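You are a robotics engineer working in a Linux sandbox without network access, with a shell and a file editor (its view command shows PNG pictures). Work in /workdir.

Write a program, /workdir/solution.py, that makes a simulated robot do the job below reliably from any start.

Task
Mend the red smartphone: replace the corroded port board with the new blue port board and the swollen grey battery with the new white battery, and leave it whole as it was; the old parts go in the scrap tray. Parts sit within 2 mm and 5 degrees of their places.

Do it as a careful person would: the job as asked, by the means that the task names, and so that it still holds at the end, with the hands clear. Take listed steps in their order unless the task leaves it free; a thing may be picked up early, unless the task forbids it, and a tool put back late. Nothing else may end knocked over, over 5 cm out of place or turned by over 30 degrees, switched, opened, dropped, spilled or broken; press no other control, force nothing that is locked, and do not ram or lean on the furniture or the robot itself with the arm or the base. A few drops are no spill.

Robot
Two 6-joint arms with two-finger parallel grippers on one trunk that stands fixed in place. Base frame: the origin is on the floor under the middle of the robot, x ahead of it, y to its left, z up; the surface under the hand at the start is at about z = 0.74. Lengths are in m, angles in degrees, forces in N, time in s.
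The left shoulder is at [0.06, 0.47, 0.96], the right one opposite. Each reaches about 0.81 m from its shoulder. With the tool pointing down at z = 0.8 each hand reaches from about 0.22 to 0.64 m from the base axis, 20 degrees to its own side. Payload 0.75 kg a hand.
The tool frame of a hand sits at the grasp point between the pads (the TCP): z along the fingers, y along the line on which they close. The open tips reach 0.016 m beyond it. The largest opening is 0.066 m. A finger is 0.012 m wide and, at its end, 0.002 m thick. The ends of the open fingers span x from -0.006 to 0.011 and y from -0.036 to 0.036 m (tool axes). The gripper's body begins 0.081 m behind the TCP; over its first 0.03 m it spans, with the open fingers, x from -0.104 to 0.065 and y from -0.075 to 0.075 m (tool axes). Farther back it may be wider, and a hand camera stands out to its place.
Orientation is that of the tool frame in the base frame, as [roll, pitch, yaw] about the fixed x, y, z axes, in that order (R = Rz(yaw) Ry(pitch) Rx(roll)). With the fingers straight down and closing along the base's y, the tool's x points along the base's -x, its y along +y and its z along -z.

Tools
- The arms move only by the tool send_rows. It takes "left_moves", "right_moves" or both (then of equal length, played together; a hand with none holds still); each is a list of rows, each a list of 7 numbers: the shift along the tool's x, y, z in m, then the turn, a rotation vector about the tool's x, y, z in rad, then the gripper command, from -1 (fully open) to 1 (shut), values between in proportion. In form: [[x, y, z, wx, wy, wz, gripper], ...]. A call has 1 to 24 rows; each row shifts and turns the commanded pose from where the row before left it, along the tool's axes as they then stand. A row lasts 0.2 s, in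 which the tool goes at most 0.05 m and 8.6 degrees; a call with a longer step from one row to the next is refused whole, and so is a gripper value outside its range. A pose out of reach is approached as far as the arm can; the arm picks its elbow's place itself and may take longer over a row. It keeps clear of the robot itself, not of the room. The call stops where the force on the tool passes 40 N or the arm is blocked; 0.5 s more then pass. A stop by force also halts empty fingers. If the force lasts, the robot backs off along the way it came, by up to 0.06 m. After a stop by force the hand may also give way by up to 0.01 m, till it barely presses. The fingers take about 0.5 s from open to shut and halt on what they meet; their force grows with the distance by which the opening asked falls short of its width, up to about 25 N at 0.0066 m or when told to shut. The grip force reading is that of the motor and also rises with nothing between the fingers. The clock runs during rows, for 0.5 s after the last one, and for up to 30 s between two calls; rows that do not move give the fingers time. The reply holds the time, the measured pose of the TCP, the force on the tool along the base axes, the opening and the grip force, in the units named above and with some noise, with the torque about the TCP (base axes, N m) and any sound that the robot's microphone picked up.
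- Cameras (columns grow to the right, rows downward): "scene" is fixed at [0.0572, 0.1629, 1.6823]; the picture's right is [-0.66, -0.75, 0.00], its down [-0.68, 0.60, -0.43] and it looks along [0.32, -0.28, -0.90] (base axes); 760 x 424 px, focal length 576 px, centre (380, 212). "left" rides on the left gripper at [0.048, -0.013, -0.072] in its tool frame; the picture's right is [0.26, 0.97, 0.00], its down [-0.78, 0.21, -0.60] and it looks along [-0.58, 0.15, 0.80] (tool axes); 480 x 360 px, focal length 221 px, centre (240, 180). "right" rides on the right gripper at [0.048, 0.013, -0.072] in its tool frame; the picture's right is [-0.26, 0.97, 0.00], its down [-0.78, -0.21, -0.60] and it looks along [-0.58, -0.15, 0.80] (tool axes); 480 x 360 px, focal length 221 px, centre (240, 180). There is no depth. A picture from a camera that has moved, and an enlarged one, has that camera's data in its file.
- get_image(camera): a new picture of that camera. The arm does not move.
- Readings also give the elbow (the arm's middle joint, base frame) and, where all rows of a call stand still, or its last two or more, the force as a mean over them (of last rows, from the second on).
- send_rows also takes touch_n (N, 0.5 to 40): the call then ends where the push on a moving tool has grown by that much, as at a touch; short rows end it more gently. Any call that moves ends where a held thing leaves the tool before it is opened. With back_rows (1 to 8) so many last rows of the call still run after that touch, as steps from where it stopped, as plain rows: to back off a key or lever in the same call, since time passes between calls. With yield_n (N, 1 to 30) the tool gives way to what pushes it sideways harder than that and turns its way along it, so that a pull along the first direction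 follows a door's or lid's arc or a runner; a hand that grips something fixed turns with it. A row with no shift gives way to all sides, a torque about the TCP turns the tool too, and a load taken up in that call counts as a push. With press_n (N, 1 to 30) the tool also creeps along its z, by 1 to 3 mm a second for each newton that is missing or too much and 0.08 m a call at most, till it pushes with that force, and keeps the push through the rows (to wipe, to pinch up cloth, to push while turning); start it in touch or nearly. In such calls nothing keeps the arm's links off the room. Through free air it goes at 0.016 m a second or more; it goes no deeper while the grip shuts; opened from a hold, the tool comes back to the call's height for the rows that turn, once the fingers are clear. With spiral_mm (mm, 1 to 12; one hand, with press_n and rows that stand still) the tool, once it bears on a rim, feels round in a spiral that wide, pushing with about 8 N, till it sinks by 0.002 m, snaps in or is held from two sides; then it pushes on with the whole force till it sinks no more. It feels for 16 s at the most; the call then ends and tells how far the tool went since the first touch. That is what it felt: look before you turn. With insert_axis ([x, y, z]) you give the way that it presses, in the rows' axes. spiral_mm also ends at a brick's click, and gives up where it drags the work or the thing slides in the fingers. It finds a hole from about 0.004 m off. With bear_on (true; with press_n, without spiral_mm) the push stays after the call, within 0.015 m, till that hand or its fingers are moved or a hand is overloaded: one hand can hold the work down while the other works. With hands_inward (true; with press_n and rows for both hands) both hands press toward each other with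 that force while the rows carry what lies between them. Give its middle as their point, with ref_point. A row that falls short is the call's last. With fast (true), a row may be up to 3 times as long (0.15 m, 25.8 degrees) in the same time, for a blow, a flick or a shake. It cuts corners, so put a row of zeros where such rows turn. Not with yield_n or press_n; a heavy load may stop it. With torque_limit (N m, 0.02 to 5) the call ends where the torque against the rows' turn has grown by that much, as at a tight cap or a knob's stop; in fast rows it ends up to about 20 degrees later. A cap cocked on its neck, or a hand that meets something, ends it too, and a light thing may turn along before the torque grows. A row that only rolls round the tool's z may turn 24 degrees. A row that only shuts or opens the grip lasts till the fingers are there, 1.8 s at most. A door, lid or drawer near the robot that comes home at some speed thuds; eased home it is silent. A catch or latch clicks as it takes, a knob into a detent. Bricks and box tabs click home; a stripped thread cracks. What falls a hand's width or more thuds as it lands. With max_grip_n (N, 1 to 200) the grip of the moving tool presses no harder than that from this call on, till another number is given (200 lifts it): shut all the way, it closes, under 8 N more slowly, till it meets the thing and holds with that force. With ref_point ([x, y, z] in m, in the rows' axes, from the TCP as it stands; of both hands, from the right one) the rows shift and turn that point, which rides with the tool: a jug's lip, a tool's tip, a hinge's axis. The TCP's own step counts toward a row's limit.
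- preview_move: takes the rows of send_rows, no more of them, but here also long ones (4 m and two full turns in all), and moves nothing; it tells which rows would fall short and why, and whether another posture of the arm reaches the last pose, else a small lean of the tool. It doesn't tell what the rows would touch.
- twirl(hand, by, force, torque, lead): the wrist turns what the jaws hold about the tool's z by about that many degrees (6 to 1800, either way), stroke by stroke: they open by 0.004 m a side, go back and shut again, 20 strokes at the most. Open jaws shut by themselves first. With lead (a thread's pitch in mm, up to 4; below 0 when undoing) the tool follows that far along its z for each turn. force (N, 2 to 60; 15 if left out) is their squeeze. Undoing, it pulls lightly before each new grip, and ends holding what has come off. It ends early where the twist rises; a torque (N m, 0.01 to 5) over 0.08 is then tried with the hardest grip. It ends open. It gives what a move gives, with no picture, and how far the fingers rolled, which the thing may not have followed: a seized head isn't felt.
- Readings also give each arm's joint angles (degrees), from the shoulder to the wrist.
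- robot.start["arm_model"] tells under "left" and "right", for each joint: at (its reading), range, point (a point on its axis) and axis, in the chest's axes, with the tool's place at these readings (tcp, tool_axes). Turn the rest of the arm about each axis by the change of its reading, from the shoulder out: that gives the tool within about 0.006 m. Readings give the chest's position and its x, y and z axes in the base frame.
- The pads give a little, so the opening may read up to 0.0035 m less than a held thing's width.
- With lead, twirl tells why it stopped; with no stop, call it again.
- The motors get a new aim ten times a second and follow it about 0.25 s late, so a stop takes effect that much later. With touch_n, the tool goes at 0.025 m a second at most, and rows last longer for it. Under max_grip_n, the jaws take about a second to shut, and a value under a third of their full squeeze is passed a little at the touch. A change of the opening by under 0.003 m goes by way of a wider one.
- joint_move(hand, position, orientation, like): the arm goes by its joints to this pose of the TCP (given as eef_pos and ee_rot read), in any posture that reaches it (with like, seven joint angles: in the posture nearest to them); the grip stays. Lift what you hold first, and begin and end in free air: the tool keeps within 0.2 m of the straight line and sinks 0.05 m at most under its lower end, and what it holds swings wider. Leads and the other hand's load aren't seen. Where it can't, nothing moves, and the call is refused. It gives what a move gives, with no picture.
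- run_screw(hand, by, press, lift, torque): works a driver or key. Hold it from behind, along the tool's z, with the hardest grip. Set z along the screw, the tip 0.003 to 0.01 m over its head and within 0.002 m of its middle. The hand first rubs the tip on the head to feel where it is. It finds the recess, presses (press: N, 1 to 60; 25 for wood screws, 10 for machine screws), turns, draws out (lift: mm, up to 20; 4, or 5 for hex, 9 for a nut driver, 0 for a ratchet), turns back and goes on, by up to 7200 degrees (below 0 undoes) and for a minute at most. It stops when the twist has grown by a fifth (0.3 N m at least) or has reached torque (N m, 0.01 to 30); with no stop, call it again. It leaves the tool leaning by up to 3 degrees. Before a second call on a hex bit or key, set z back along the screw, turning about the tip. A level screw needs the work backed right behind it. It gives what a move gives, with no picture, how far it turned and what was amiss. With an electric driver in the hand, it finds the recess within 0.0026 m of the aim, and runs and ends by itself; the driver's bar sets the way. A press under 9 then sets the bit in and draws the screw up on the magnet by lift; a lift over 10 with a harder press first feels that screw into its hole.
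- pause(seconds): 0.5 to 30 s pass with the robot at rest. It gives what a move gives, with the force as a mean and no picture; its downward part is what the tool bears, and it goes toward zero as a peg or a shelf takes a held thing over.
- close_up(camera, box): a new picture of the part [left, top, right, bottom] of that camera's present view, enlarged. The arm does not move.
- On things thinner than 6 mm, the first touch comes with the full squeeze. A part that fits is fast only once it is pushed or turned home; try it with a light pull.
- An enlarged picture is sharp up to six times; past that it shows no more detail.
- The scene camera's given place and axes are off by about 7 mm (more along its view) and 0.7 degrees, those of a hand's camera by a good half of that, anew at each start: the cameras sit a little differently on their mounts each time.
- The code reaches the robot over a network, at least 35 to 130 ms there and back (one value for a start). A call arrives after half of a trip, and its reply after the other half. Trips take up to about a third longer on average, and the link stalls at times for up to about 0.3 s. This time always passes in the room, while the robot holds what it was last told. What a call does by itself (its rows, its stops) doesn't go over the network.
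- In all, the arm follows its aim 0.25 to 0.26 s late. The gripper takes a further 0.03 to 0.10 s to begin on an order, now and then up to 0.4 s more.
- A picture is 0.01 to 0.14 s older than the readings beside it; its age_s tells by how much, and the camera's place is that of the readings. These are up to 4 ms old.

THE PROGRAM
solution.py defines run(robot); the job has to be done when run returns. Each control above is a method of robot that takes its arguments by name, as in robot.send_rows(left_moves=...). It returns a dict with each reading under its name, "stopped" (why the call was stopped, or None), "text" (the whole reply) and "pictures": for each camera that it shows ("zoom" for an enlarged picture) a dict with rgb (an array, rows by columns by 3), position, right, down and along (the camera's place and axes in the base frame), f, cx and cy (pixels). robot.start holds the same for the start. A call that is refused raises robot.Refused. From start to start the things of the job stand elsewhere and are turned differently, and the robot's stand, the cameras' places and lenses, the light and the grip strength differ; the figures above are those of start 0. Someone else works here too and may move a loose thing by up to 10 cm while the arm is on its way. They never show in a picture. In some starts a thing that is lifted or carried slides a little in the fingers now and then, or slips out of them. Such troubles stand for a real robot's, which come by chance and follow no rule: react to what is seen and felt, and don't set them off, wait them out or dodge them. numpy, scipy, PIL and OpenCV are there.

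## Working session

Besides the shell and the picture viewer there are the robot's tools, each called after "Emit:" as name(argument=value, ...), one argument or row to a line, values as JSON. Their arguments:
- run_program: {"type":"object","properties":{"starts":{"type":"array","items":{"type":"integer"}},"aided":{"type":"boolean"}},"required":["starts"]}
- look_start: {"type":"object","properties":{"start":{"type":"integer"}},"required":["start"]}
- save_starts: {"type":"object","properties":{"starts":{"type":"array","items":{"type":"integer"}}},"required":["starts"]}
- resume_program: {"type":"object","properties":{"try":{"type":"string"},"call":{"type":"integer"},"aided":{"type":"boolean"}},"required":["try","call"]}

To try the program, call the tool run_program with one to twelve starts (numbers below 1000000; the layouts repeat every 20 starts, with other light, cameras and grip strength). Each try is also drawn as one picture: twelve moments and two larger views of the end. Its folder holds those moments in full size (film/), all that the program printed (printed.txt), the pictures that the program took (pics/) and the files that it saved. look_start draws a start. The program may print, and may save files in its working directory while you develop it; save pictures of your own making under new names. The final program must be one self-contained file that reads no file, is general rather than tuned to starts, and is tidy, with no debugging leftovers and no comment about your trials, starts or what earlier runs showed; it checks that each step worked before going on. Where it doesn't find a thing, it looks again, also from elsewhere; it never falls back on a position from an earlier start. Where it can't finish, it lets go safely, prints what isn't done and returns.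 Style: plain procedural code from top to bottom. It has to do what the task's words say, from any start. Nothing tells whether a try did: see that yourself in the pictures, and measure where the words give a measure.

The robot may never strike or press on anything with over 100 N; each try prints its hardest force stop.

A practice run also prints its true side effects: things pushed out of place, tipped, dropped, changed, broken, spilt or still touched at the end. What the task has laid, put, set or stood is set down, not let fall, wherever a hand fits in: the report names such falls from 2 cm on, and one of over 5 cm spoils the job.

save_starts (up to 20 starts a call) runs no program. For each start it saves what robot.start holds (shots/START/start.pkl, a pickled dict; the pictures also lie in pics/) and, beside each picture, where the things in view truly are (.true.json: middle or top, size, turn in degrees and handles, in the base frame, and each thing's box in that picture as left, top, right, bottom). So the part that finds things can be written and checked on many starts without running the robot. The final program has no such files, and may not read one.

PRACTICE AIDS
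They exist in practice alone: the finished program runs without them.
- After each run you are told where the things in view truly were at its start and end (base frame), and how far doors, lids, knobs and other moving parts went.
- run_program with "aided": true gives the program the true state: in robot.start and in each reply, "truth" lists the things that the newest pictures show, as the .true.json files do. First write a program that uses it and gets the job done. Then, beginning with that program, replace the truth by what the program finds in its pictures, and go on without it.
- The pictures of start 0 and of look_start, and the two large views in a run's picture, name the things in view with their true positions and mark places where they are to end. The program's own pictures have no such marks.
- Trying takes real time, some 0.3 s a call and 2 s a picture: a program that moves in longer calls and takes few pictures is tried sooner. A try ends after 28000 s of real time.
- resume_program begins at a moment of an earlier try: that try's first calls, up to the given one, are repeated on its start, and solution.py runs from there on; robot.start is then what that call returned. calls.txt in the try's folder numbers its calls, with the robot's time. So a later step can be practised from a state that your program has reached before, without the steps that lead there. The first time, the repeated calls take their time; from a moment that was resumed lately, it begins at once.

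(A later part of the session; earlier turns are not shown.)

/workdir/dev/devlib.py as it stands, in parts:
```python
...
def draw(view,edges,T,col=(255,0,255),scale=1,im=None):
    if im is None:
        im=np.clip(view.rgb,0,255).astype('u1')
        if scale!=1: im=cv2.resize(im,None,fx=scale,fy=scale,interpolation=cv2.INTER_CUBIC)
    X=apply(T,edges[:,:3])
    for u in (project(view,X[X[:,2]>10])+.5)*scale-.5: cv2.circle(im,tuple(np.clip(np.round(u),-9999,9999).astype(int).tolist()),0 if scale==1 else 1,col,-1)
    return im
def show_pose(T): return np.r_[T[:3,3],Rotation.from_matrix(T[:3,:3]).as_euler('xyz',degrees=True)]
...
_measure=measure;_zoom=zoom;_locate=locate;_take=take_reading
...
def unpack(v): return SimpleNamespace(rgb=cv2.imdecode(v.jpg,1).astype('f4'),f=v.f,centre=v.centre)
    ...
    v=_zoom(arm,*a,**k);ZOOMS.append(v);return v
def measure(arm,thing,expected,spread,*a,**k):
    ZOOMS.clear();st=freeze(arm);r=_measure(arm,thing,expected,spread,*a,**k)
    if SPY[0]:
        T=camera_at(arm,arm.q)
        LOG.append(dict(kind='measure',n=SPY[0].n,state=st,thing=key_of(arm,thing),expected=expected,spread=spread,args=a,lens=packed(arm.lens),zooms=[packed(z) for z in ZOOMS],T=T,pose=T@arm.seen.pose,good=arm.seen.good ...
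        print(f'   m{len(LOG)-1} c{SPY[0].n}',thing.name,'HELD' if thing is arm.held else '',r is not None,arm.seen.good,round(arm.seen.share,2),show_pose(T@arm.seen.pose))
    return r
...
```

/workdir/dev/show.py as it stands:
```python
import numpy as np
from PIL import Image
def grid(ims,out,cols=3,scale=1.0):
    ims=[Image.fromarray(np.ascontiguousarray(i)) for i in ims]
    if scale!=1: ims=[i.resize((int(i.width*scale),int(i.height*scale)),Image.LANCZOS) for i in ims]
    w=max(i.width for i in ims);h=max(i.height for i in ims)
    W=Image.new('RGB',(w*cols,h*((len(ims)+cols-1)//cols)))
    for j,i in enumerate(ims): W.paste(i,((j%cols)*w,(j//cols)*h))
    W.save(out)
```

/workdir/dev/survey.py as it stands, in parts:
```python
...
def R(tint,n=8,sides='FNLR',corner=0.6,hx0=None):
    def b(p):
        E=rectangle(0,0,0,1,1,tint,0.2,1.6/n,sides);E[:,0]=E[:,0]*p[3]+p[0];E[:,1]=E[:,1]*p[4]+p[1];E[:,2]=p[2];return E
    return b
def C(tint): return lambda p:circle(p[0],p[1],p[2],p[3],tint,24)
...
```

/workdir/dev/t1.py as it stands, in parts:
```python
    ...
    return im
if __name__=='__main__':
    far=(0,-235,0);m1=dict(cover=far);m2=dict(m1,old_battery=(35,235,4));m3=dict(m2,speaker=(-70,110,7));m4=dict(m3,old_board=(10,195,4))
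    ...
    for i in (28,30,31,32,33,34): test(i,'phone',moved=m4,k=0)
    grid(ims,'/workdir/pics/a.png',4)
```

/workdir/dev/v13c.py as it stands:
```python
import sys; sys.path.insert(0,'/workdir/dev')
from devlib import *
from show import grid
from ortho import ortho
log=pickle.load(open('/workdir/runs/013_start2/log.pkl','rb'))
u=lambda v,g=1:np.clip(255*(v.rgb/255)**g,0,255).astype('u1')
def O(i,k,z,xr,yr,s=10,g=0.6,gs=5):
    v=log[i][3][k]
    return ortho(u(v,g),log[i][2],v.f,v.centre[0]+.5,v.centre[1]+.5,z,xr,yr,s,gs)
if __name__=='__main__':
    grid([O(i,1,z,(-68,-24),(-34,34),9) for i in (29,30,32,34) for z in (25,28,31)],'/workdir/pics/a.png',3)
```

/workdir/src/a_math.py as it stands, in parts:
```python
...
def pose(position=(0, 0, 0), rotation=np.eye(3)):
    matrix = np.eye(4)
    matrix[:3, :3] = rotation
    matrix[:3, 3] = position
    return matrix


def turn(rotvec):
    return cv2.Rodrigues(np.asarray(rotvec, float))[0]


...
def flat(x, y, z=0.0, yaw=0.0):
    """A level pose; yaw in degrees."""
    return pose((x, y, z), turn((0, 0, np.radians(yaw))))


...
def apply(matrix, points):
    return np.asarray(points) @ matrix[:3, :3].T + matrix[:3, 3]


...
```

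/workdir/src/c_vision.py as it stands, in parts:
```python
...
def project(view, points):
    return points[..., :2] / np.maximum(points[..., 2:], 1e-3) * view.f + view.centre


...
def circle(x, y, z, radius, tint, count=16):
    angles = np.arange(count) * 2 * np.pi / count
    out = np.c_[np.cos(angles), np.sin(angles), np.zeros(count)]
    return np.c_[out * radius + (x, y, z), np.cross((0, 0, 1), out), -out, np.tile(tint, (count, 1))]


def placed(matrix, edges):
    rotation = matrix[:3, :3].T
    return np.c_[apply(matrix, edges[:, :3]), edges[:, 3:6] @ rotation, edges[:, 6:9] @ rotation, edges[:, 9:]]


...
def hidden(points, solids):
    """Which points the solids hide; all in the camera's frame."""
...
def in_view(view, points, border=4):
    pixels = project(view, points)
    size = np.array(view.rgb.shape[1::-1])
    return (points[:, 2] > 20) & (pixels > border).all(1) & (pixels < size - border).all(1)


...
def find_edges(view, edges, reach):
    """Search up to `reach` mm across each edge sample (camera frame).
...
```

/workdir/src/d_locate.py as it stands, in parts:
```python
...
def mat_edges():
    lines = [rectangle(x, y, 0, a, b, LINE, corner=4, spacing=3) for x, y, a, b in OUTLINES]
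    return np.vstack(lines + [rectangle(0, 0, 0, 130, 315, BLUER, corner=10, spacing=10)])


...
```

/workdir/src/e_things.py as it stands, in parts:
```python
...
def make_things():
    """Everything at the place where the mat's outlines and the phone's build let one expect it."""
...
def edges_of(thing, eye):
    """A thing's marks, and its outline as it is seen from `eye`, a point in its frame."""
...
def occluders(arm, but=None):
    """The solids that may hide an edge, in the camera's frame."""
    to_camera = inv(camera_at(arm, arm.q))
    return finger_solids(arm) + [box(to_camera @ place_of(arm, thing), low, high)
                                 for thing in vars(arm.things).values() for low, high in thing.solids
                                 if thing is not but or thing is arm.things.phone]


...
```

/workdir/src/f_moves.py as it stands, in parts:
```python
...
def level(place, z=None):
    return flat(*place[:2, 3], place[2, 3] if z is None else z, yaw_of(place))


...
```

```bash
cd /workdir; for s in 4 7 9; do echo "#### $s"; grep -v "^   [ml][0-9]" runs/015_start$s/printed.txt; done; echo; sed -n '/== speaker bar seat/,/== new battery/p' runs/015_start9/printed.txt
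```

```text
#### 4
== back cover (0, -235, 0) right 0
   c34 reply ['heard: pop']
lift back cover 3 [-0.52 -0.37  6.05]
set down back cover 1 [-0.47  0.72 -0.04]
done back cover True [-0.86  0.73 -0.79 -0.94  0.1   0.44]
== swollen battery tray left 4
lift swollen battery 3 [0.09 0.19 7.01]
set down swollen battery 1 [ 0.32 -1.64  0.13]
done swollen battery True [ 0.14 -1.69 -0.35  0.01 -0.2  -0.17]
== speaker bar (-70, 110, 6.6) left 0
   c128 reply ['heard: pop']
lift speaker bar 3 [ 0.87 -0.57  8.84]
set down speaker bar 1 [-0.14  0.31  0.58]
done speaker bar True [-1.03  1.74  0.71 -0.44  0.12 -0.1 ]
== corroded port board tray left 0
lift corroded port board 3 [-0.71  1.11  5.13]
set down corroded port board 1 [0.73 1.14 0.38]
done corroded port board True [-0.05  1.18 -0.62  0.2   1.76 -0.61]
== new port board seat right 0
lift new port board 3 [-0.98  0.32  6.48]
put in new port board (0, 0) True [0.02 0.1  8.35] [ 0.45 -0.17  0.15] [ 0.45 -0.17  0.15] 
  press -5 [ 0.45 -0.07  0.05]
  press -10 [ 0.28  0.14 -0.51]
  press -15 [ 0.43  0.06 -0.47]
  press -20 [ 0.48 -0.01 -0.49]
done new port board True [ 0.21 -0.02 -0.21  0.34 -1.   -0.35]
== speaker bar seat right 0
lift speaker bar 3 [0.64 2.78 9.83]
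put in speaker bar (0, 0) True [ 0.02 -0.19  6.16] [0.36 0.16 0.44] [0.36 0.16 0.44] 
   c260 reply ['heard: snap']
  press -5 [ 0.3  -0.32 -0.35]
  press -10 [ 0.32 -0.4  -0.21]
  press -15 [ 0.31 -0.39 -0.2 ]
  press -20 [ 0.43 -0.47 -0.16]
   c265 reply ['heard: pop']
done speaker bar True [-0.06  0.2  -0.67  0.8  -0.61 -0.27]
== new battery seat right 0
lift new battery 3 [-0.43 -0.42  6.45]
put in new battery (0, 0) True [ 0.15 -0.23  9.  ] [-0.83 -0.11 -0.14] [-0.83 -0.11 -0.14] 
  press -5 [-0.39  0.39 -0.31]
  press -10 [-0.29  0.29 -0.31]
  press -15 [-0.31  0.27 -0.35]
  press -20 [-0.18 -0.19 -0.3 ]
done new battery True [ 0.58  0.28 -0.28 -0.01 -0.12 -0.12]
== back cover seat right 0
lift back cover 3 [0.54 0.04 7.15]
put in back cover (0, 0) True [ 0.3   0.26 10.81] [-0.34  0.08 -0.05] [-0.34  0.08 -0.05] 
   c340 reply ['heard: snap']
  press -5 [-0.42 -0.04 -0.56]
  press -10 [-0.53  0.   -0.7 ]
  press -15 [-0.43  0.   -0.7 ]
  press -20 [-0.43 -0.08 -0.59]
done back cover True [ 0.37  0.   -0.97 -1.   -0.13  0.05]
#### 7
== back cover (0, -235, 0) right 16
   c33 reply ['heard: pop']
lift back cover 3 [0.68 0.42 6.32]
set down back cover 1 [ 0.14  0.95 -0.15]
done back cover True [ 0.02  0.65 -0.69 -0.54  0.09  0.05]
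== swollen battery tray left 20
lift swollen battery 3 [0.37 0.54 5.52]
set down swollen battery 1 [-0.13 -0.43 -0.34]
done swollen battery True [ 0.69 -0.28 -0.54 -0.1  -0.18 -0.12]
== speaker bar (-70, 110, 6.6) left 4
   c117 reply ['heard: pop']
lift speaker bar 3 [-0.06  0.44  4.9 ]
set down speaker bar 1 [0.1  0.78 0.61]
done speaker bar True [-0.08  0.53  0.6  -0.39  0.01  0.19]
== corroded port board tray left 4
lift corroded port board 3 [ 0.14 -0.07  5.5 ]
set down corroded port board 3 [ 2.02 -1.45  1.93]
done corroded port board True [ 2.12 -1.48  0.41 -0.08  1.48 -0.32]
== new port board seat right 4
lift new port board 3 [-0.49  1.11  6.47]
put in new port board (0, 0) True [ 0.46 -0.08  8.52] [-0.39  0.4   1.22] [-0.39  0.4   1.22] 
  press -5 [-0.14  0.39 -0.29]
  press -10 [ 0.03  0.36 -0.48]
  press -15 [ 0.06  0.29 -0.69]
  press -20 [ 0.15  0.32 -0.8 ]
done new port board True [ 0.05  0.51 -0.32  0.3  -2.9   0.2 ]
== speaker bar seat left 4
lift speaker bar 3 [-0.55  0.83  6.29]
put in speaker bar (0, 0) True [ 0.22 -0.35  5.43] [-0.26 -0.56  0.81] [-0.26 -0.56  0.81] 
   c262 reply ['heard: snap']
  press -5 [-0.47  0.2  -0.08]
  press -10 [-0.49  0.12 -0.18]
  press -15 [-0.4   0.21 -0.39]
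  press -20 [-0.29  0.08 -0.59]
done speaker bar True [-0.41  0.09 -0.59  0.69 -0.77  0.64]
== new battery seat right 12
lift new battery 3 [-0.48 -0.61  5.73]
put in new battery (0, 0) True [ 0.24 -0.    9.4 ] [ 0.83  0.22 -0.03] [ 0.83  0.22 -0.03] 
  press -5 [ 0.88  0.16 -0.33]
  press -10 [ 0.65 -0.01 -0.45]
  press -15 [ 0.44 -0.04 -0.71]
  press -20 [ 0.08 -0.41 -0.88]
done new battery True [ 0.75  0.29  0.   -0.    0.03 -0.16]
== back cover seat right 16
lift back cover 3 [-0.94 -1.25  6.75]
put in back cover (0, 0) True [ 0.28  0.27 11.01] [1.58 0.56 2.73] [ 1.41 -0.18  0.21] 
   c370 reply ['heard: snap']
  press -5 [ 1.34 -0.24 -0.33]
  press -10 [ 1.41 -0.19 -0.54]
  press -15 [ 1.58 -0.03 -1.27]
  press -20 [ 1.54 -0.04 -1.66]
done back cover True [ 0.81 -0.04 -0.73 -0.21  0.18 -0.17]
#### 9
== back cover (0, -235, 0) right 0
   c32 reply ['heard: pop']
lift back cover 6 [0.44 0.55 9.07]
set down back cover 1 [-0.65 -0.55 -0.44]
done back cover True [-0.62 -0.54 -0.97 -1.01  0.09  0.28]
== swollen battery (10, 98, 0) right 4
lift swollen battery 3 [0.08 0.48 6.95]
set down swollen battery 2 [ 0.34  0.67 -0.12]
done swollen battery True [ 0.8   0.5  -0.43  0.11  0.16  0.04]
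== swollen battery tray left 12
the swollen battery has moved by 1 mm
lift swollen battery 3 [ 0.96 -2.05  9.39]
set down swollen battery 1 [ 0.74 -2.04  0.95]
done swollen battery True [ 0.65 -2.33 -0.71 -0.36  0.18 -0.49]
== speaker bar (-70, 110, 6.6) right 0
   c141 reply ['heard: pop']
lift speaker bar 3 [-0.44 -0.45  5.84]
set down speaker bar 1 [1.21 1.06 0.74]
done speaker bar True [ 0.79  0.94  0.84  0.71  0.1  -0.11]
== corroded port board (10, 98, 0) right 4
lift corroded port board 3 [ 0.33 -0.24  6.38]
set down corroded port board 1 [-0.23  1.28  1.  ]
done corroded port board True [-0.08  1.47 -0.48  0.03  1.25 -0.22]
== corroded port board tray left 4
lift corroded port board 3 [-0.89 -0.41  5.1 ]
set down corroded port board 1 [-0.32 -0.6  -0.1 ]
done corroded port board True [-0.79 -0.65 -0.23  0.13  1.93 -0.12]
== new port board seat right 0
lift new port board 3 [0.95 0.31 8.18]
put in new port board (0, 0) True [0.08 0.38 9.43] [-0.11 -0.04  0.  ] [-0.11 -0.04  0.  ] 
  press -5 [ 0.27  0.07 -0.05]
  press -10 [ 0.55  0.1  -0.61]
  press -15 [ 0.55  0.1  -0.71]
  press -20 [ 0.72  0.01 -1.6 ]
done new port board True [ 0.05 -0.31 -0.27  0.15 -0.42 -0.15]
== speaker bar seat right 0
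lift speaker bar 3 [-0.21 -0.27  7.16]
put in speaker bar (0, 0) True [-0.24  0.26  5.49] [1.67 1.2  1.76] [1.99 1.33 1.47] 
  press -5 [2.07 1.44 1.46]
  press -10 [2.3  1.36 1.18]
  press -15 [2.63 1.36 0.51]
  press -20 [ 3.29  0.52 -0.69]
done speaker bar True [ 3.88  0.98  1.54  0.37 11.42  0.1 ]
== new battery seat right 0
lift new battery 3 [-0.27  0.2   6.24]
put in new battery (0, 0) True [ 0.09 -0.05  9.4 ] [0.77 1.53 2.26] [0.66 1.38 1.37] 
  press -5 [0.75 1.24 0.58]
  press -10 [ 0.68 -0.39 -2.06]
  press -15 [ 0.7  -0.37 -2.64]
  press -20 [ 0.77 -0.41 -2.8 ]
done new battery True [ 0.62  0.06 -0.35 -0.03 -0.12  0.42]
== back cover seat right 0
lift back cover 3 [-0.24 -0.58  6.1 ]
put in back cover (0, 0) True [ 0.22  0.18 10.44] [-0.35  0.05  0.55] [-0.35  0.05  0.55] 
  press -5 [0.1  0.1  0.09]
  press -10 [0.13 0.32 0.01]
  press -15 [ 0.44  0.17 -0.12]
  press -20 [ 0.59  0.07 -0.19]
done back cover True [-1.7  -0.16  0.51 -1.56  1.22  0.24]

== speaker bar seat right 0
   m109 c263 speaker bar  True 128 0.98 [-69.16 110.95   7.54   0.82   0.03  -0.1 ]
   m111 c267 speaker bar  True 124 0.95 [-69.11 111.1    7.86   0.67  -0.08  -0.08]
lift speaker bar 3 [-0.21 -0.27  7.16]
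   m113 c278 speaker bar HELD True 109 0.91 [-68.69 111.36  24.58   0.81   0.22   0.29]
   m116 c283 phone  True 228 0.97 [ 0.33 -0.1   0.23 -0.13  0.48  0.02]
   m117 c284 speaker bar HELD True 107 0.89 [-47.93   0.7   41.26   0.16   0.07   0.2 ]
   m119 c286 phone  True 223 0.96 [ 0.3  -0.12  0.27 -0.22  0.45 -0.04]
   m120 c287 speaker bar HELD True 105 0.88 [-46.78   0.82  37.01   0.1    0.4    0.26]
put in speaker bar (0, 0) True [-0.24  0.26  5.49] [1.67 1.2  1.76] [1.99 1.33 1.47] 
  press -5 [2.07 1.44 1.46]
  press -10 [2.3  1.36 1.18]
  press -15 [2.63 1.36 0.51]
  press -20 [ 3.29  0.52 -0.69]
   m122 c304 phone  True 254 0.97 [ 0.19 -0.02  0.36 -0.16  0.36  0.02]
   m123 c305 speaker bar  True 113 0.87 [-43.16   1.02  29.79   0.23  11.83   0.17]
done speaker bar True [ 3.88  0.98  1.54  0.37 11.42  0.1 ]
== new battery seat right 0
```

View /workdir/runs/015_start4/film.png

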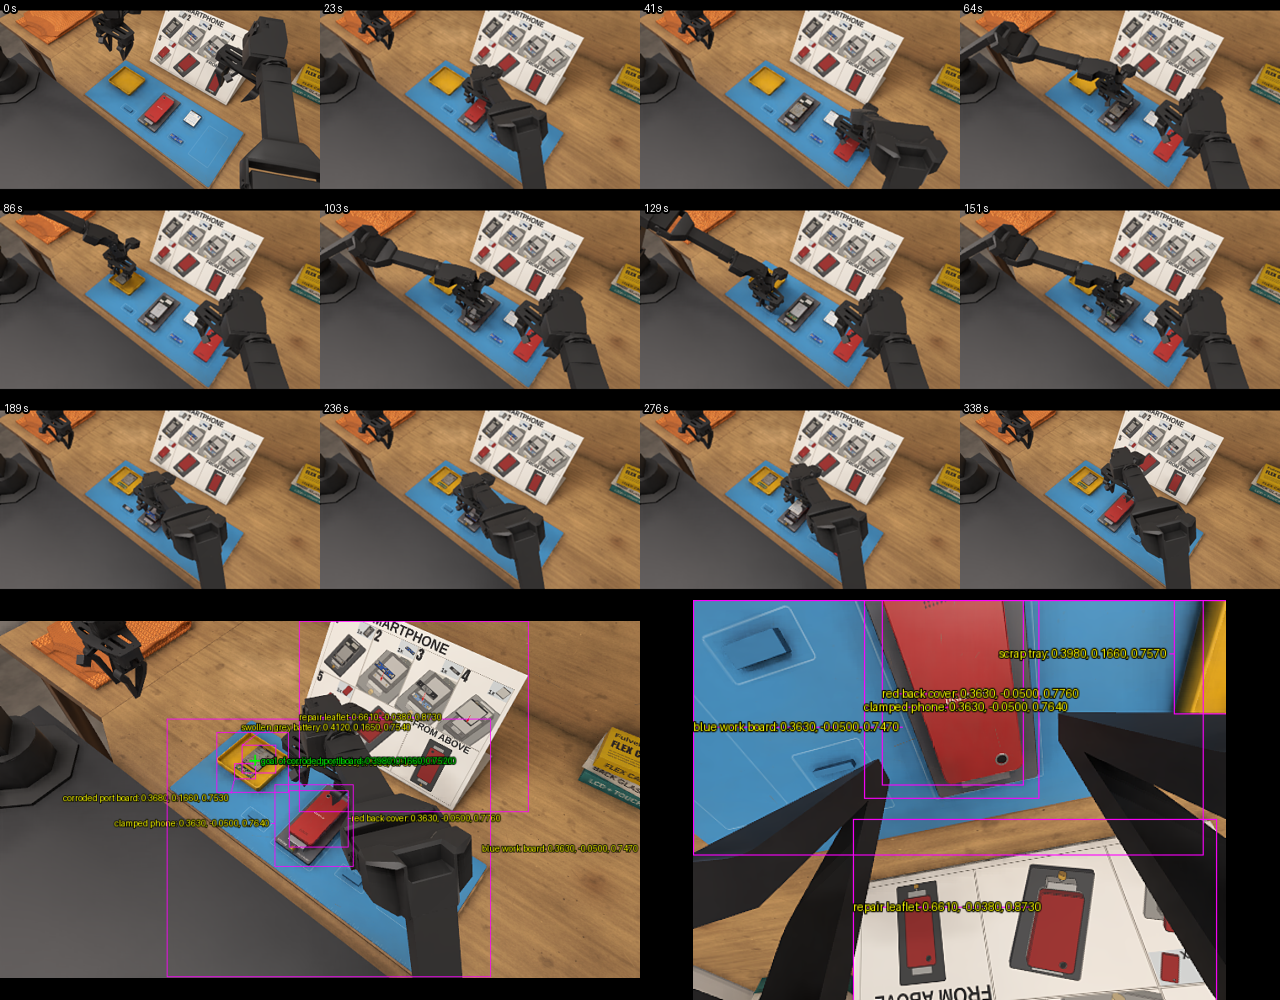

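```bash
cd /workdir; sed -n '/== swollen battery tray/,/lift swollen/p' runs/015_start9/printed.txt; sed -n '255,270p' runs/015_start4/calls.txt | cut -c1-260; cat > dev/logs.py <<'EOF'
import sys; sys.path.insert(0,'/workdir/dev')
from devlib import *
import devlib
from show import grid
def load(run): return pickle.load(open(f'/workdir/runs/{run}/log.pkl','rb'))
def thaw(e):
    d=dict(e['state']);a=SimpleNamespace(**d);a.things=make_things()
    for k,p in d['places'].items(): getattr(a.things,k).place=p
    a.held=getattr(a.things,d['held'][0]) if d['held'] else None
    a.lens=unpack(e['lens']);return a
def u8(v,g=0.7): return np.clip(255*(np.maximum(v.rgb,0)/255)**g,0,255).astype('u1')
def replay(e,expected=None,spread=None,args=None):
    a=thaw(e);th=getattr(a.things,e['thing']);z=[unpack(v) for v in e['zooms']]
    devlib.zoom=lambda *x,**k:z[0] if z else a.lens
    r=devlib._measure(a,th,e['expected'] if expected is None else expected,e['spread'] if spread is None else spread,*(e['args'] if args is None else args))
    return a,th,(z[0] if z else a.lens),r
def overlay(a,th,v):
    S=a.seen;E=edges_of(th,inv(S.pose)[:3,3]);im=u8(v)
    X=apply(S.pose,E[:,:3]);vis=~hidden(X,occluders(a,th))&in_view(v,X)
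    for j,p in enumerate(project(v,X)):
        if vis[j]: cv2.circle(im,tuple(np.round(p).astype(int).tolist()),1,(0,255,0) if j in getattr(S,'index',[]) else (255,0,255),-1)
    return im
def picture(e):
    if e['kind']=='locate':
        a=thaw(e);im=draw(a.lens,mat_edges(),inv(e['T']))
    else:
        a,th,v,r=replay(e);im=overlay(a,th,v)
    return im
if __name__=='__main__':
    ims=[]
    for arg in sys.argv[1:]:
        run,idx=arg.split(':');L=load(run)
        for i in idx.split(','):
            raw=i.endswith('r');e=L[int(i.rstrip('r'))];im=u8(unpack(e['lens'])) if raw else picture(e)
            cv2.putText(im,f'{run} {i}',(4,14),0,0.5,(255,255,0),1);ims.append(im)
    grid(ims,'/workdir/pics/a.png',min(4,len(ims)))
EOF
python3 - <<'EOF'
import sys; sys.path.insert(0,'/workdir/dev')
from logs import *
for run in ('014_start2','015_start2','015_start4','015_start7','015_start9'):
    for i,e in enumerate(load(run)):
        if e['kind']=='measure' and e['state']['held']==[e['thing']]:
            tip=e['T']@e['state']['tip'];print(run,i,e['thing'],show_pose(inv(e['pose'])@tip@pose(rotation=turn((0,np.pi,0)))),round(e['state']['width'],1))
EOF
```

```text
== swollen battery tray left 12
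   l32 c83 left True 155 0.48 jump [6.65 4.38 1.07] tip [-91.87  87.16 170.21]
   l33 c85 left True 99 0.42 jump [-1.63  2.82  1.8 ] tip [-92.12 123.12 132.3 ]
   l34 c87 left True 42 0.43 jump [ 2.14  0.17 -0.77] tip [-26.24 152.25 108.16]
   l35 c89 left True 58 0.48 jump [ 1.25 -0.79  0.62] tip [-67.62 190.4   69.37]
   l36 c94 left False 19 0.41 jump [0. 0. 0.] tip [ 8.55 98.3  45.44]
   m37 c95 swollen battery  False 41 0.36 [ 11.17 103.31  -1.03   0.2    0.43   0.05]
   l38 c97 left True 127 0.95 jump [ -0.05 -15.49   1.57] tip [-23.69  88.82 109.55]
   m39 c98 swollen battery  True 105 0.92 [10.46 98.94 -1.22 -0.14 -0.18  0.05]
the swollen battery has moved by 1 mm
   m41 c101 swollen battery  True 108 0.95 [10.28 98.69  0.22 -0.3   0.06 -0.1 ]
   m43 c105 swollen battery  True 108 0.95 [10.37 98.82  0.41 -0.2   0.15 -0.04]
lift swollen battery 3 [ 0.96 -2.05  9.39]
255 243.8 s send_rows
256 245.0 s send_rows
257 246.0 s send_rows
258 247.2 s send_rows
259 249.1 s send_rows
260 250.1 s send_rows
261 251.1 s send_rows
262 252.1 s send_rows
263 253.1 s send_rows
264 254.1 s send_rows
265 254.9 s send_rows
266 256.3 s send_rows
267 258.1 s send_rows
268 258.2 s get_image
269 258.4 s close_up
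270 260.7 s send_rows
014_start2 13 cover [-0.29  0.11  0.96 -0.34  0.    0.  ] 58.8
014_start2 16 cover [-0.52  0.18  1.1  -0.01  0.06  0.04] 58.8
014_start2 30 old_battery [ 0.61 -0.14 -0.04 -0.38 -0.18 -0.08] 48.9
014_start2 35 old_battery [ 0.61 -0.14 -0.04 -0.38 -0.18 -0.08] 48.9
014_start2 45 speaker [-0.16 -0.09  0.16  0.07  0.14  0.4 ] 51.0
014_start2 48 speaker [-0.12 -0.07  0.1   0.26 -0.01  0.51] 51.0
014_start2 58 old_board [ 0.02 -0.06 -0.46  0.3  -0.58 -0.11] 50.7
014_start2 63 old_board [ 0.02 -0.76 -0.46  0.3  -0.58 -0.11] 50.7
015_start2 13 cover [ 0.22  0.14  2.27 -0.1  -0.01 -0.22] 58.7
015_start2 16 cover [ 0.08  0.21  2.35  0.13  0.09 -0.18] 58.7
015_start2 30 old_battery [-1.16 -0.13 -0.18 -0.01  0.06  0.1 ] 48.9
015_start2 35 old_battery [-1.2  -0.13 -0.12 -0.04  0.15  0.09] 48.9
015_start2 45 speaker [-0.32  0.15  2.33  0.25  0.21  0.  ] 50.4
015_start4 13 cover [-1.04  0.2   2.31  0.43 -0.15  0.02] 58.7
015_start4 16 cover [-1.    0.21  2.37  0.66 -0.1   0.02] 58.7
015_start4 31 old_battery [ 0.72 -0.13  0.57 -0.27 -4.46  0.03] 48.8
015_start4 36 old_battery [ 0.66 -0.13  0.7  -0.29 -4.38  0.05] 48.8
015_start4 47 speaker [-0.46 -0.08  0.47  0.25  0.04  0.47] 50.9
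015_start4 50 speaker [-0.38 -0.06  0.41  0.54 -0.18  0.55] 50.9
015_start4 60 old_board [ 0.09 -0.07 -0.69 -0.55  1.27  0.14] 50.5
015_start4 65 old_board [-0.08 -0.08 -0.59 -0.75 -1.01 -0.04] 50.5
015_start4 73 new_board [ 0.54  0.26 -0.23  0.4   0.36 -0.23] 50.7
015_start4 77 new_board [ 0.55  0.26 -0.23  0.28  0.82 -0.33] 50.7
015_start4 80 new_board [ 0.57  0.26 -0.26  0.09  1.6  -0.49] 50.7
015_start4 89 speaker [-0.91  0.28  0.17 -0.56  0.24 -0.24] 50.7
015_start4 93 speaker [-0.93  0.28  0.19 -0.72  0.4  -0.32] 50.7
015_start4 96 speaker [-0.92  0.27  0.17 -0.82  0.38 -0.37] 50.7
015_start4 105 new_battery [ 0.79  0.25  0.25 -0.19  0.15 -0.29] 48.7
015_start4 109 new_battery [ 0.8   0.25  0.2  -0.18  0.09 -0.27] 48.7
015_start4 112 new_battery [ 0.8   0.25  0.2  -0.16  0.09 -0.27] 48.7
015_start4 122 cover [ 0.37  0.27  1.49  0.51 -0.19  0.03] 58.7
015_start4 126 cover [ 0.74  0.24  1.35  0.07 -0.17 -0.03] 58.7
015_start4 129 cover [ 0.41  0.26  1.42  0.23 -0.26  0.02] 58.7
015_start7 13 cover [ -0.63   0.2    3.31   0.19 -16.47  -0.33] 58.7
015_start7 16 cover [ -0.71   0.21   4.1    0.14 -16.58  -0.25] 58.7
015_start7 30 old_battery [  1.57  -0.39   1.8   -0.12 -20.85   0.26] 49.0
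015_start7 35 old_battery [  0.66  -0.2    2.69  -0.15 -20.13   0.18] 49.0
015_start7 46 speaker [-0.18 -0.16  0.81  0.5  -4.13  0.36] 51.1
015_start7 49 speaker [-0.12 -0.15  0.77  0.76 -4.25  0.43] 51.1
015_start7 59 old_board [-0.31 -0.18 -1.1   0.09 -2.95  0.1 ] 50.7
015_start7 64 old_board [-0.52 -0.18 -1.02 -0.04 -4.21 -0.06] 50.7
015_start7 72 new_board [-0.27  0.15 -0.22 -0.1  -3.93  0.03] 50.7
015_start7 76 new_board [-0.29  0.15 -0.17  0.02 -3.76  0.04] 50.7
015_start7 79 new_board [-0.27  0.15 -0.18 -0.05 -3.63  0.01] 50.7
015_start7 88 speaker [-0.39 -0.14  0.33  0.51 -4.14  0.09] 51.0
015_start7 92 speaker [-0.41 -0.15  0.41  0.43 -4.14  0.05] 51.0
015_start7 95 speaker [-0.4  -0.15  0.4   0.46 -4.16 -0.07] 51.0
015_start7 104 new_battery [  0.66   0.15   0.96  -0.31 -12.26  -0.1 ] 48.9
015_start7 108 new_battery [  0.64   0.14   0.99  -0.28 -12.26  -0.09] 48.9
015_start7 111 new_battery [  0.68   0.16   0.92  -0.18 -12.31  -0.07] 48.9
015_start7 121 cover [  0.29   0.24   3.75   0.54 -16.3   -0.49] 58.7
015_start7 124 cover [ -0.42   0.17   3.88   0.7  -16.39  -0.5 ] 58.7
015_start7 127 cover [  0.12   0.18   3.8    0.57 -16.31  -0.47] 58.7
015_start9 13 cover [-0.45  0.19  1.78  0.16 -0.38  0.05] 58.6
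015_start9 16 cover [-0.45  0.21  1.84  0.34 -0.25  0.02] 58.6
015_start9 26 old_battery [ 0.26  0.15  0.54 -0.14 -4.1   0.3 ] 48.7
015_start9 29 old_battery [ 0.26  0.16  0.58 -0.1  -4.09  0.31] 48.7
015_start9 45 old_battery [ -1.05  -0.26   1.48   0.03 -12.29  -0.25] 48.9
015_start9 50 old_battery [ -1.09  -0.25   1.54   0.06 -12.25  -0.24] 48.9
015_start9 60 speaker [ 0.33  0.21  0.1  -0.22  0.11 -0.52] 50.9
015_start9 63 speaker [ 0.4   0.17 -0.03 -0.71 -0.07 -0.8 ] 50.9
015_start9 73 old_board [ 0.77  0.12 -0.37 -0.25 -2.76  0.08] 50.8
015_start9 76 old_board [ 0.79  0.1  -0.37 -0.38 -3.93 -0.11] 50.8
015_start9 84 old_board [-0.09 -0.18  1.35 -0.29 -4.55 -0.12] 51.0
015_start9 89 old_board [-0.2  -0.19  1.47 -0.39 -4.28 -0.03] 51.0
015_start9 97 new_board [ 0.4   0.12 -0.4  -0.26 -0.01  0.23] 50.9
015_start9 101 new_board [ 0.42  0.11 -0.48 -0.51  1.02  0.1 ] 50.9
015_start9 104 new_board [ 0.44  0.1  -0.51 -0.56  1.39 -0.03] 50.9
015_start9 113 speaker [-0.48  0.18  1.5  -0.93  0.05 -0.4 ] 50.7
015_start9 117 speaker [-0.47  0.17  1.47 -1.14  0.15 -0.53] 50.7
015_start9 120 speaker [-0.46  0.17  1.44 -1.24  0.12 -0.58] 50.7
015_start9 129 new_battery [-0.4   0.15 -0.65 -0.29 -0.01 -0.1 ] 48.8
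015_start9 133 new_battery [-0.35  0.15 -0.72 -0.25 -0.07 -0.1 ] 48.8
015_start9 136 new_battery [-0.35  0.15 -0.73 -0.21 -0.07 -0.09] 48.8
015_start9 146 cover [ 0.42  0.17  1.15  0.35 -0.53  0.15] 58.8
015_start9 150 cover [ 0.49  0.15  1.06  0.03 -0.59  0.15] 58.8
015_start9 153 cover [ 0.37  0.14  1.12  0.02 -0.62  0.14] 58.8
```

```bash
cd /workdir; cat > dev/survey2.py <<'EOF'
from logs import *
from scipy.optimize import least_squares
from survey import R,C
RUNS=['015_start2','015_start4','015_start7','015_start9']
LOGS={r:load(r) for r in RUNS}
def entries(cond):
    out=[]
    for r,L in LOGS.items():
        for i,e in enumerate(L):
            if e['kind']=='measure' and cond(e):
                loc=[x for x in L[:i] if x['kind']=='locate']
                if loc and loc[-1]['ok'] and loc[-1]['share']>0.8 and loc[-1]['good']>80: out.append(e)
    return out
def survey(name,build,p0,ents,frame,free=None,sig=2.0,wide=False):
    p=np.array(p0,float);free=np.ones(len(p),bool) if free is None else np.array(free,bool)
    for reach in (1.5,0.9):
        obs=[]
        for e in ents:
            if 'a' not in e: e['a']=thaw(e);e['z']=[unpack(z) for z in e['zooms']]
            a=e['a'];M=inv(e['T'])@frame(e);E=placed(M,build(p))
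            clear=~hidden(E[:,:3],occluders(a,getattr(a.things,e['thing'])))
            v=e['z'][0] if e['z'] and not wide else a.lens
            c=np.flatnonzero(clear&in_view(v,E[:,:3]))
            if len(c):
                f,n=find_edges(v,E[c],reach);obs.append((M,c[f],n[f]))
        def res(z):
            q=p.copy();q[free]=z;E=build(q)
            return np.concatenate([(apply(M,E[c,:3])*n).sum(1) for M,c,n in obs]+[(z-np.array(p0)[free])*0.1/sig])
        r=least_squares(res,p[free],loss='cauchy',f_scale=0.2);p[free]=r.x
    sd=np.sqrt(np.diag(inv(r.jac.T@r.jac)))*0.15
    print(f'{name:12s}',p,'sd',sd,'n',len(r.fun),'med',round(np.median(abs(r.fun)),3))
    return p
if __name__=='__main__':
    P=entries(lambda e:e['thing']=='phone' and e['good']>80);F=lambda e:flat(0,0.2)
    print(len(P))
    survey('floor1',R(LIGHTER,12,'LR'),[-47,0,24.55,7.5,22],P,F,[0,1,1,0,1])
    survey('floor1F',R(LIGHTER,12,'F'),[-47,0,24.55,8.8,20],P,F,[0,0,0,1,0])
    survey('floor2',R(LIGHTER,20,'LR'),[-5,0,24.55,30,22],P,F,[0,1,1,0,1])
    survey('floor2F',R(LIGHTER,20,'F'),[-5,0,24.55,31.4,20],P,F,[0,0,0,1,0])
    survey('shield1',R(LIGHTER,12),[46.9,-10.55,31.5,8.5,13.4],P,F)
    survey('shield2',R(LIGHTER,12),[33.5,14.4,31.5,5.15,9],P,F)
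    survey('jaw',R(LIGHTER,12,'LR'),[-69.5,0,22,5,20],P,F,[0,1,1,0,1])
    survey('jawN',R(LIGHTER,12,'N'),[-69,0,22,5,15],P,F,[1,0,0,0,0])
    t=(0.4,-0.3,-0.5)
    survey('plateLR',R(t,30,'LR'),[0,0,9,85,45],P,F,[0,1,1,0,1])
    survey('plateF',R(t,30,'F'),[0,0,9.6,87.2,43],P,F,[0,0,1,1,0])
    survey('plateN',R(t,30,'N'),[0,0,9,88,43],P,F,[0,0,1,1,0])
    Cv=entries(lambda e:e['thing']=='cover' and not e['state']['held'] and abs(e['pose'][1,3])<3 and e['pose'][2,3]<23 and len(e['args'])==0);F=lambda e:flat(0,0.2,22.7)
    print(len(Cv))
    survey('coverLR',R(REDDER,30,'LR'),[0,0,9,55,30],Cv,F,[0,1,0,0,1])
    survey('coverF',R(REDDER,30,'F'),[0,0,9.8,61.1,25],Cv,F,[0,0,1,1,0])
    survey('coverN',R(REDDER,30,'N'),[0,0,0,62,25],Cv,F,[0,0,0,1,0])
    survey('ring',C((-0.2,0.6,0.6)),[50.5,15,10,4.7],Cv,F)
    survey('hole',C(DARKER),[50.5,15,10,3.5],Cv,F)
    S=entries(lambda e:e['thing']=='speaker' and not e['state']['held'] and abs(e['pose'][1,3])<3 and e['pose'][2,3]<28.3);F=lambda e:level(e['pose'],27.6)
    print(len(S),np.mean([show_pose(e['pose']) for e in S],0),np.std([show_pose(e['pose']) for e in S],0))
    for th in('speaker','new_board','old_board','new_battery','old_battery','cover','tray'):
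        for e in entries(lambda e:e['thing']==th and not e['state']['held'] and len(e['args'])==0):
            if abs(e['pose'][1,3])>50: print(th,show_pose(e['pose']),e['good'],round(e['share'],2))
EOF
cd dev; python3 survey2.py
```

```text
55
floor1       [-47.     0.13  25.8    7.5   21.82] sd [0.15 1.33 0.31] n 39 med 0.083
floor1F      [-47.     0.    24.55   8.91  20.  ] sd [0.03] n 37 med 0.041
floor2       [-5.    0.   25.25 30.   21.85] sd [0.01 0.06 0.01] n 1153 med 0.111
floor2F      [-5.    0.   24.55 31.93 20.  ] sd [0.02] n 521 med 0.12
shield1      [ 47.09 -10.64  31.27   8.6   13.49] sd [0.15 0.02 0.1  0.03 0.02] n 408 med 0.077
shield2      [33.71 14.38 31.36  5.41  9.03] sd [0.06 0.01 0.05 0.01 0.01] n 1327 med 0.067
jaw          [-69.5    0.01  22.88   5.    19.8 ] sd [0.01 0.1  0.02] n 792 med 0.156
jawN         [-68.67   0.    22.     5.    15.  ] sd [0.01] n 386 med 0.048
plateLR      [ 0.   -0.02  9.17 85.   44.97] sd [0.01 0.05 0.02] n 2311 med 0.108
plateF       [ 0.    0.    9.95 87.   43.  ] sd [0.14 0.18] n 193 med 0.089
plateN       [ 0.    0.    6.09 87.89 43.  ] sd [0.13 0.01] n 859 med 0.047
10
coverLR      [ 0.    0.06  9.   55.   29.83] sd [0.01 0.01] n 595 med 0.077
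coverF       [ 0.    0.   10.2  60.85 25.  ] sd [0.09 0.13] n 302 med 0.075
coverN       [ 0.    0.    0.   61.31 25.  ] sd [0.02] n 121 med 0.098
ring         [49.77 14.98 10.56  4.75] sd [0.18 0.02 0.16 0.02] n 244 med 0.105
hole         [49.78 14.97 10.51  3.15] sd [0.16 0.02 0.14 0.02] n 244 med 0.077
10 [-47.11   0.25  27.66   0.32  -0.31   0.08] [0.12 0.27 0.32 0.74 0.18 0.41]
speaker [-71.03 111.74   7.31  -0.44   0.12  -0.1 ] 130 1.0
speaker [-70.95 111.7    7.37   0.43  -0.2    0.27] 124 0.95
speaker [-70.99 111.66   7.32   0.41   0.09   0.28] 114 0.88
speaker [-70.16 110.73   7.6   -0.29   0.03   0.2 ] 130 1.0
speaker [-70.13 110.57   7.38  -0.54   0.32   0.09] 130 1.0
speaker [-69.16 110.95   7.54   0.82   0.03  -0.1 ] 128 0.98
new_board [ -54.77 -124.86    6.81    0.38   -1.73    0.14] 131 0.86
new_board [ -54.76 -124.77    6.79    0.23   -0.72    0.06] 123 0.81
new_board [ -54.83 -124.83    6.81    0.29   -1.05    0.12] 128 0.84
new_board [ -54.77 -124.71    6.98    0.24   -0.73    0.06] 117 0.77
new_board [ -54.81 -124.81    6.85    0.47   -1.03    0.15] 128 0.84
new_board [ -54.84 -124.75    6.82    0.22   -0.58    0.08] 125 0.82
new_battery [  55.23 -124.82    6.46    0.18    0.03    0.06] 102 0.89
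new_battery [  55.29 -124.85    6.55    0.16    0.05    0.07] 102 0.89
new_battery [  55.18 -124.87    6.78    0.22   -0.01    0.09] 108 0.95
new_battery [  55.31 -124.74    6.73    0.16    0.01    0.1 ] 108 0.95
new_battery [  55.22 -124.85    6.49    0.16    0.01    0.03] 104 0.91
new_battery [  55.32 -124.81    6.58    0.14    0.01    0.01] 104 0.91
cover [   2.57 -233.55   -0.71   -0.71   -0.01    0.09] 115 0.94
cover [  -0.86 -234.27   -0.79   -0.95    0.11    0.45] 114 0.94
cover [  -1.29 -234.23   -0.82   -0.66   -0.35    0.44] 140 0.98
cover [  -0.76 -234.25   -0.72   -0.88    0.09    0.42] 113 0.95
cover [   0.02 -234.35   -0.69   -0.54    0.09    0.05] 116 0.94
cover [   0.09 -234.18   -0.91   -0.12   -0.02    0.01] 130 0.94
cover [   0.29 -234.26   -0.56   -0.39    0.15    0.02] 115 0.93
cover [  -0.62 -235.54   -0.97   -1.02    0.1     0.28] 120 0.97
cover [  -0.66 -235.49   -1.11   -0.6    -0.2     0.3 ] 140 0.97
cover [  -0.46 -235.56   -0.9    -0.81    0.12    0.26] 121 0.98
```

```bash
cd /workdir/dev; python3 logs.py 015_start4:40,69,80,89,96,99,112,129 015_start7:39,68,79,95,111,127,129,130 015_start9:53,104,120,123,136,153,155,156
```

```text
(no output)
```

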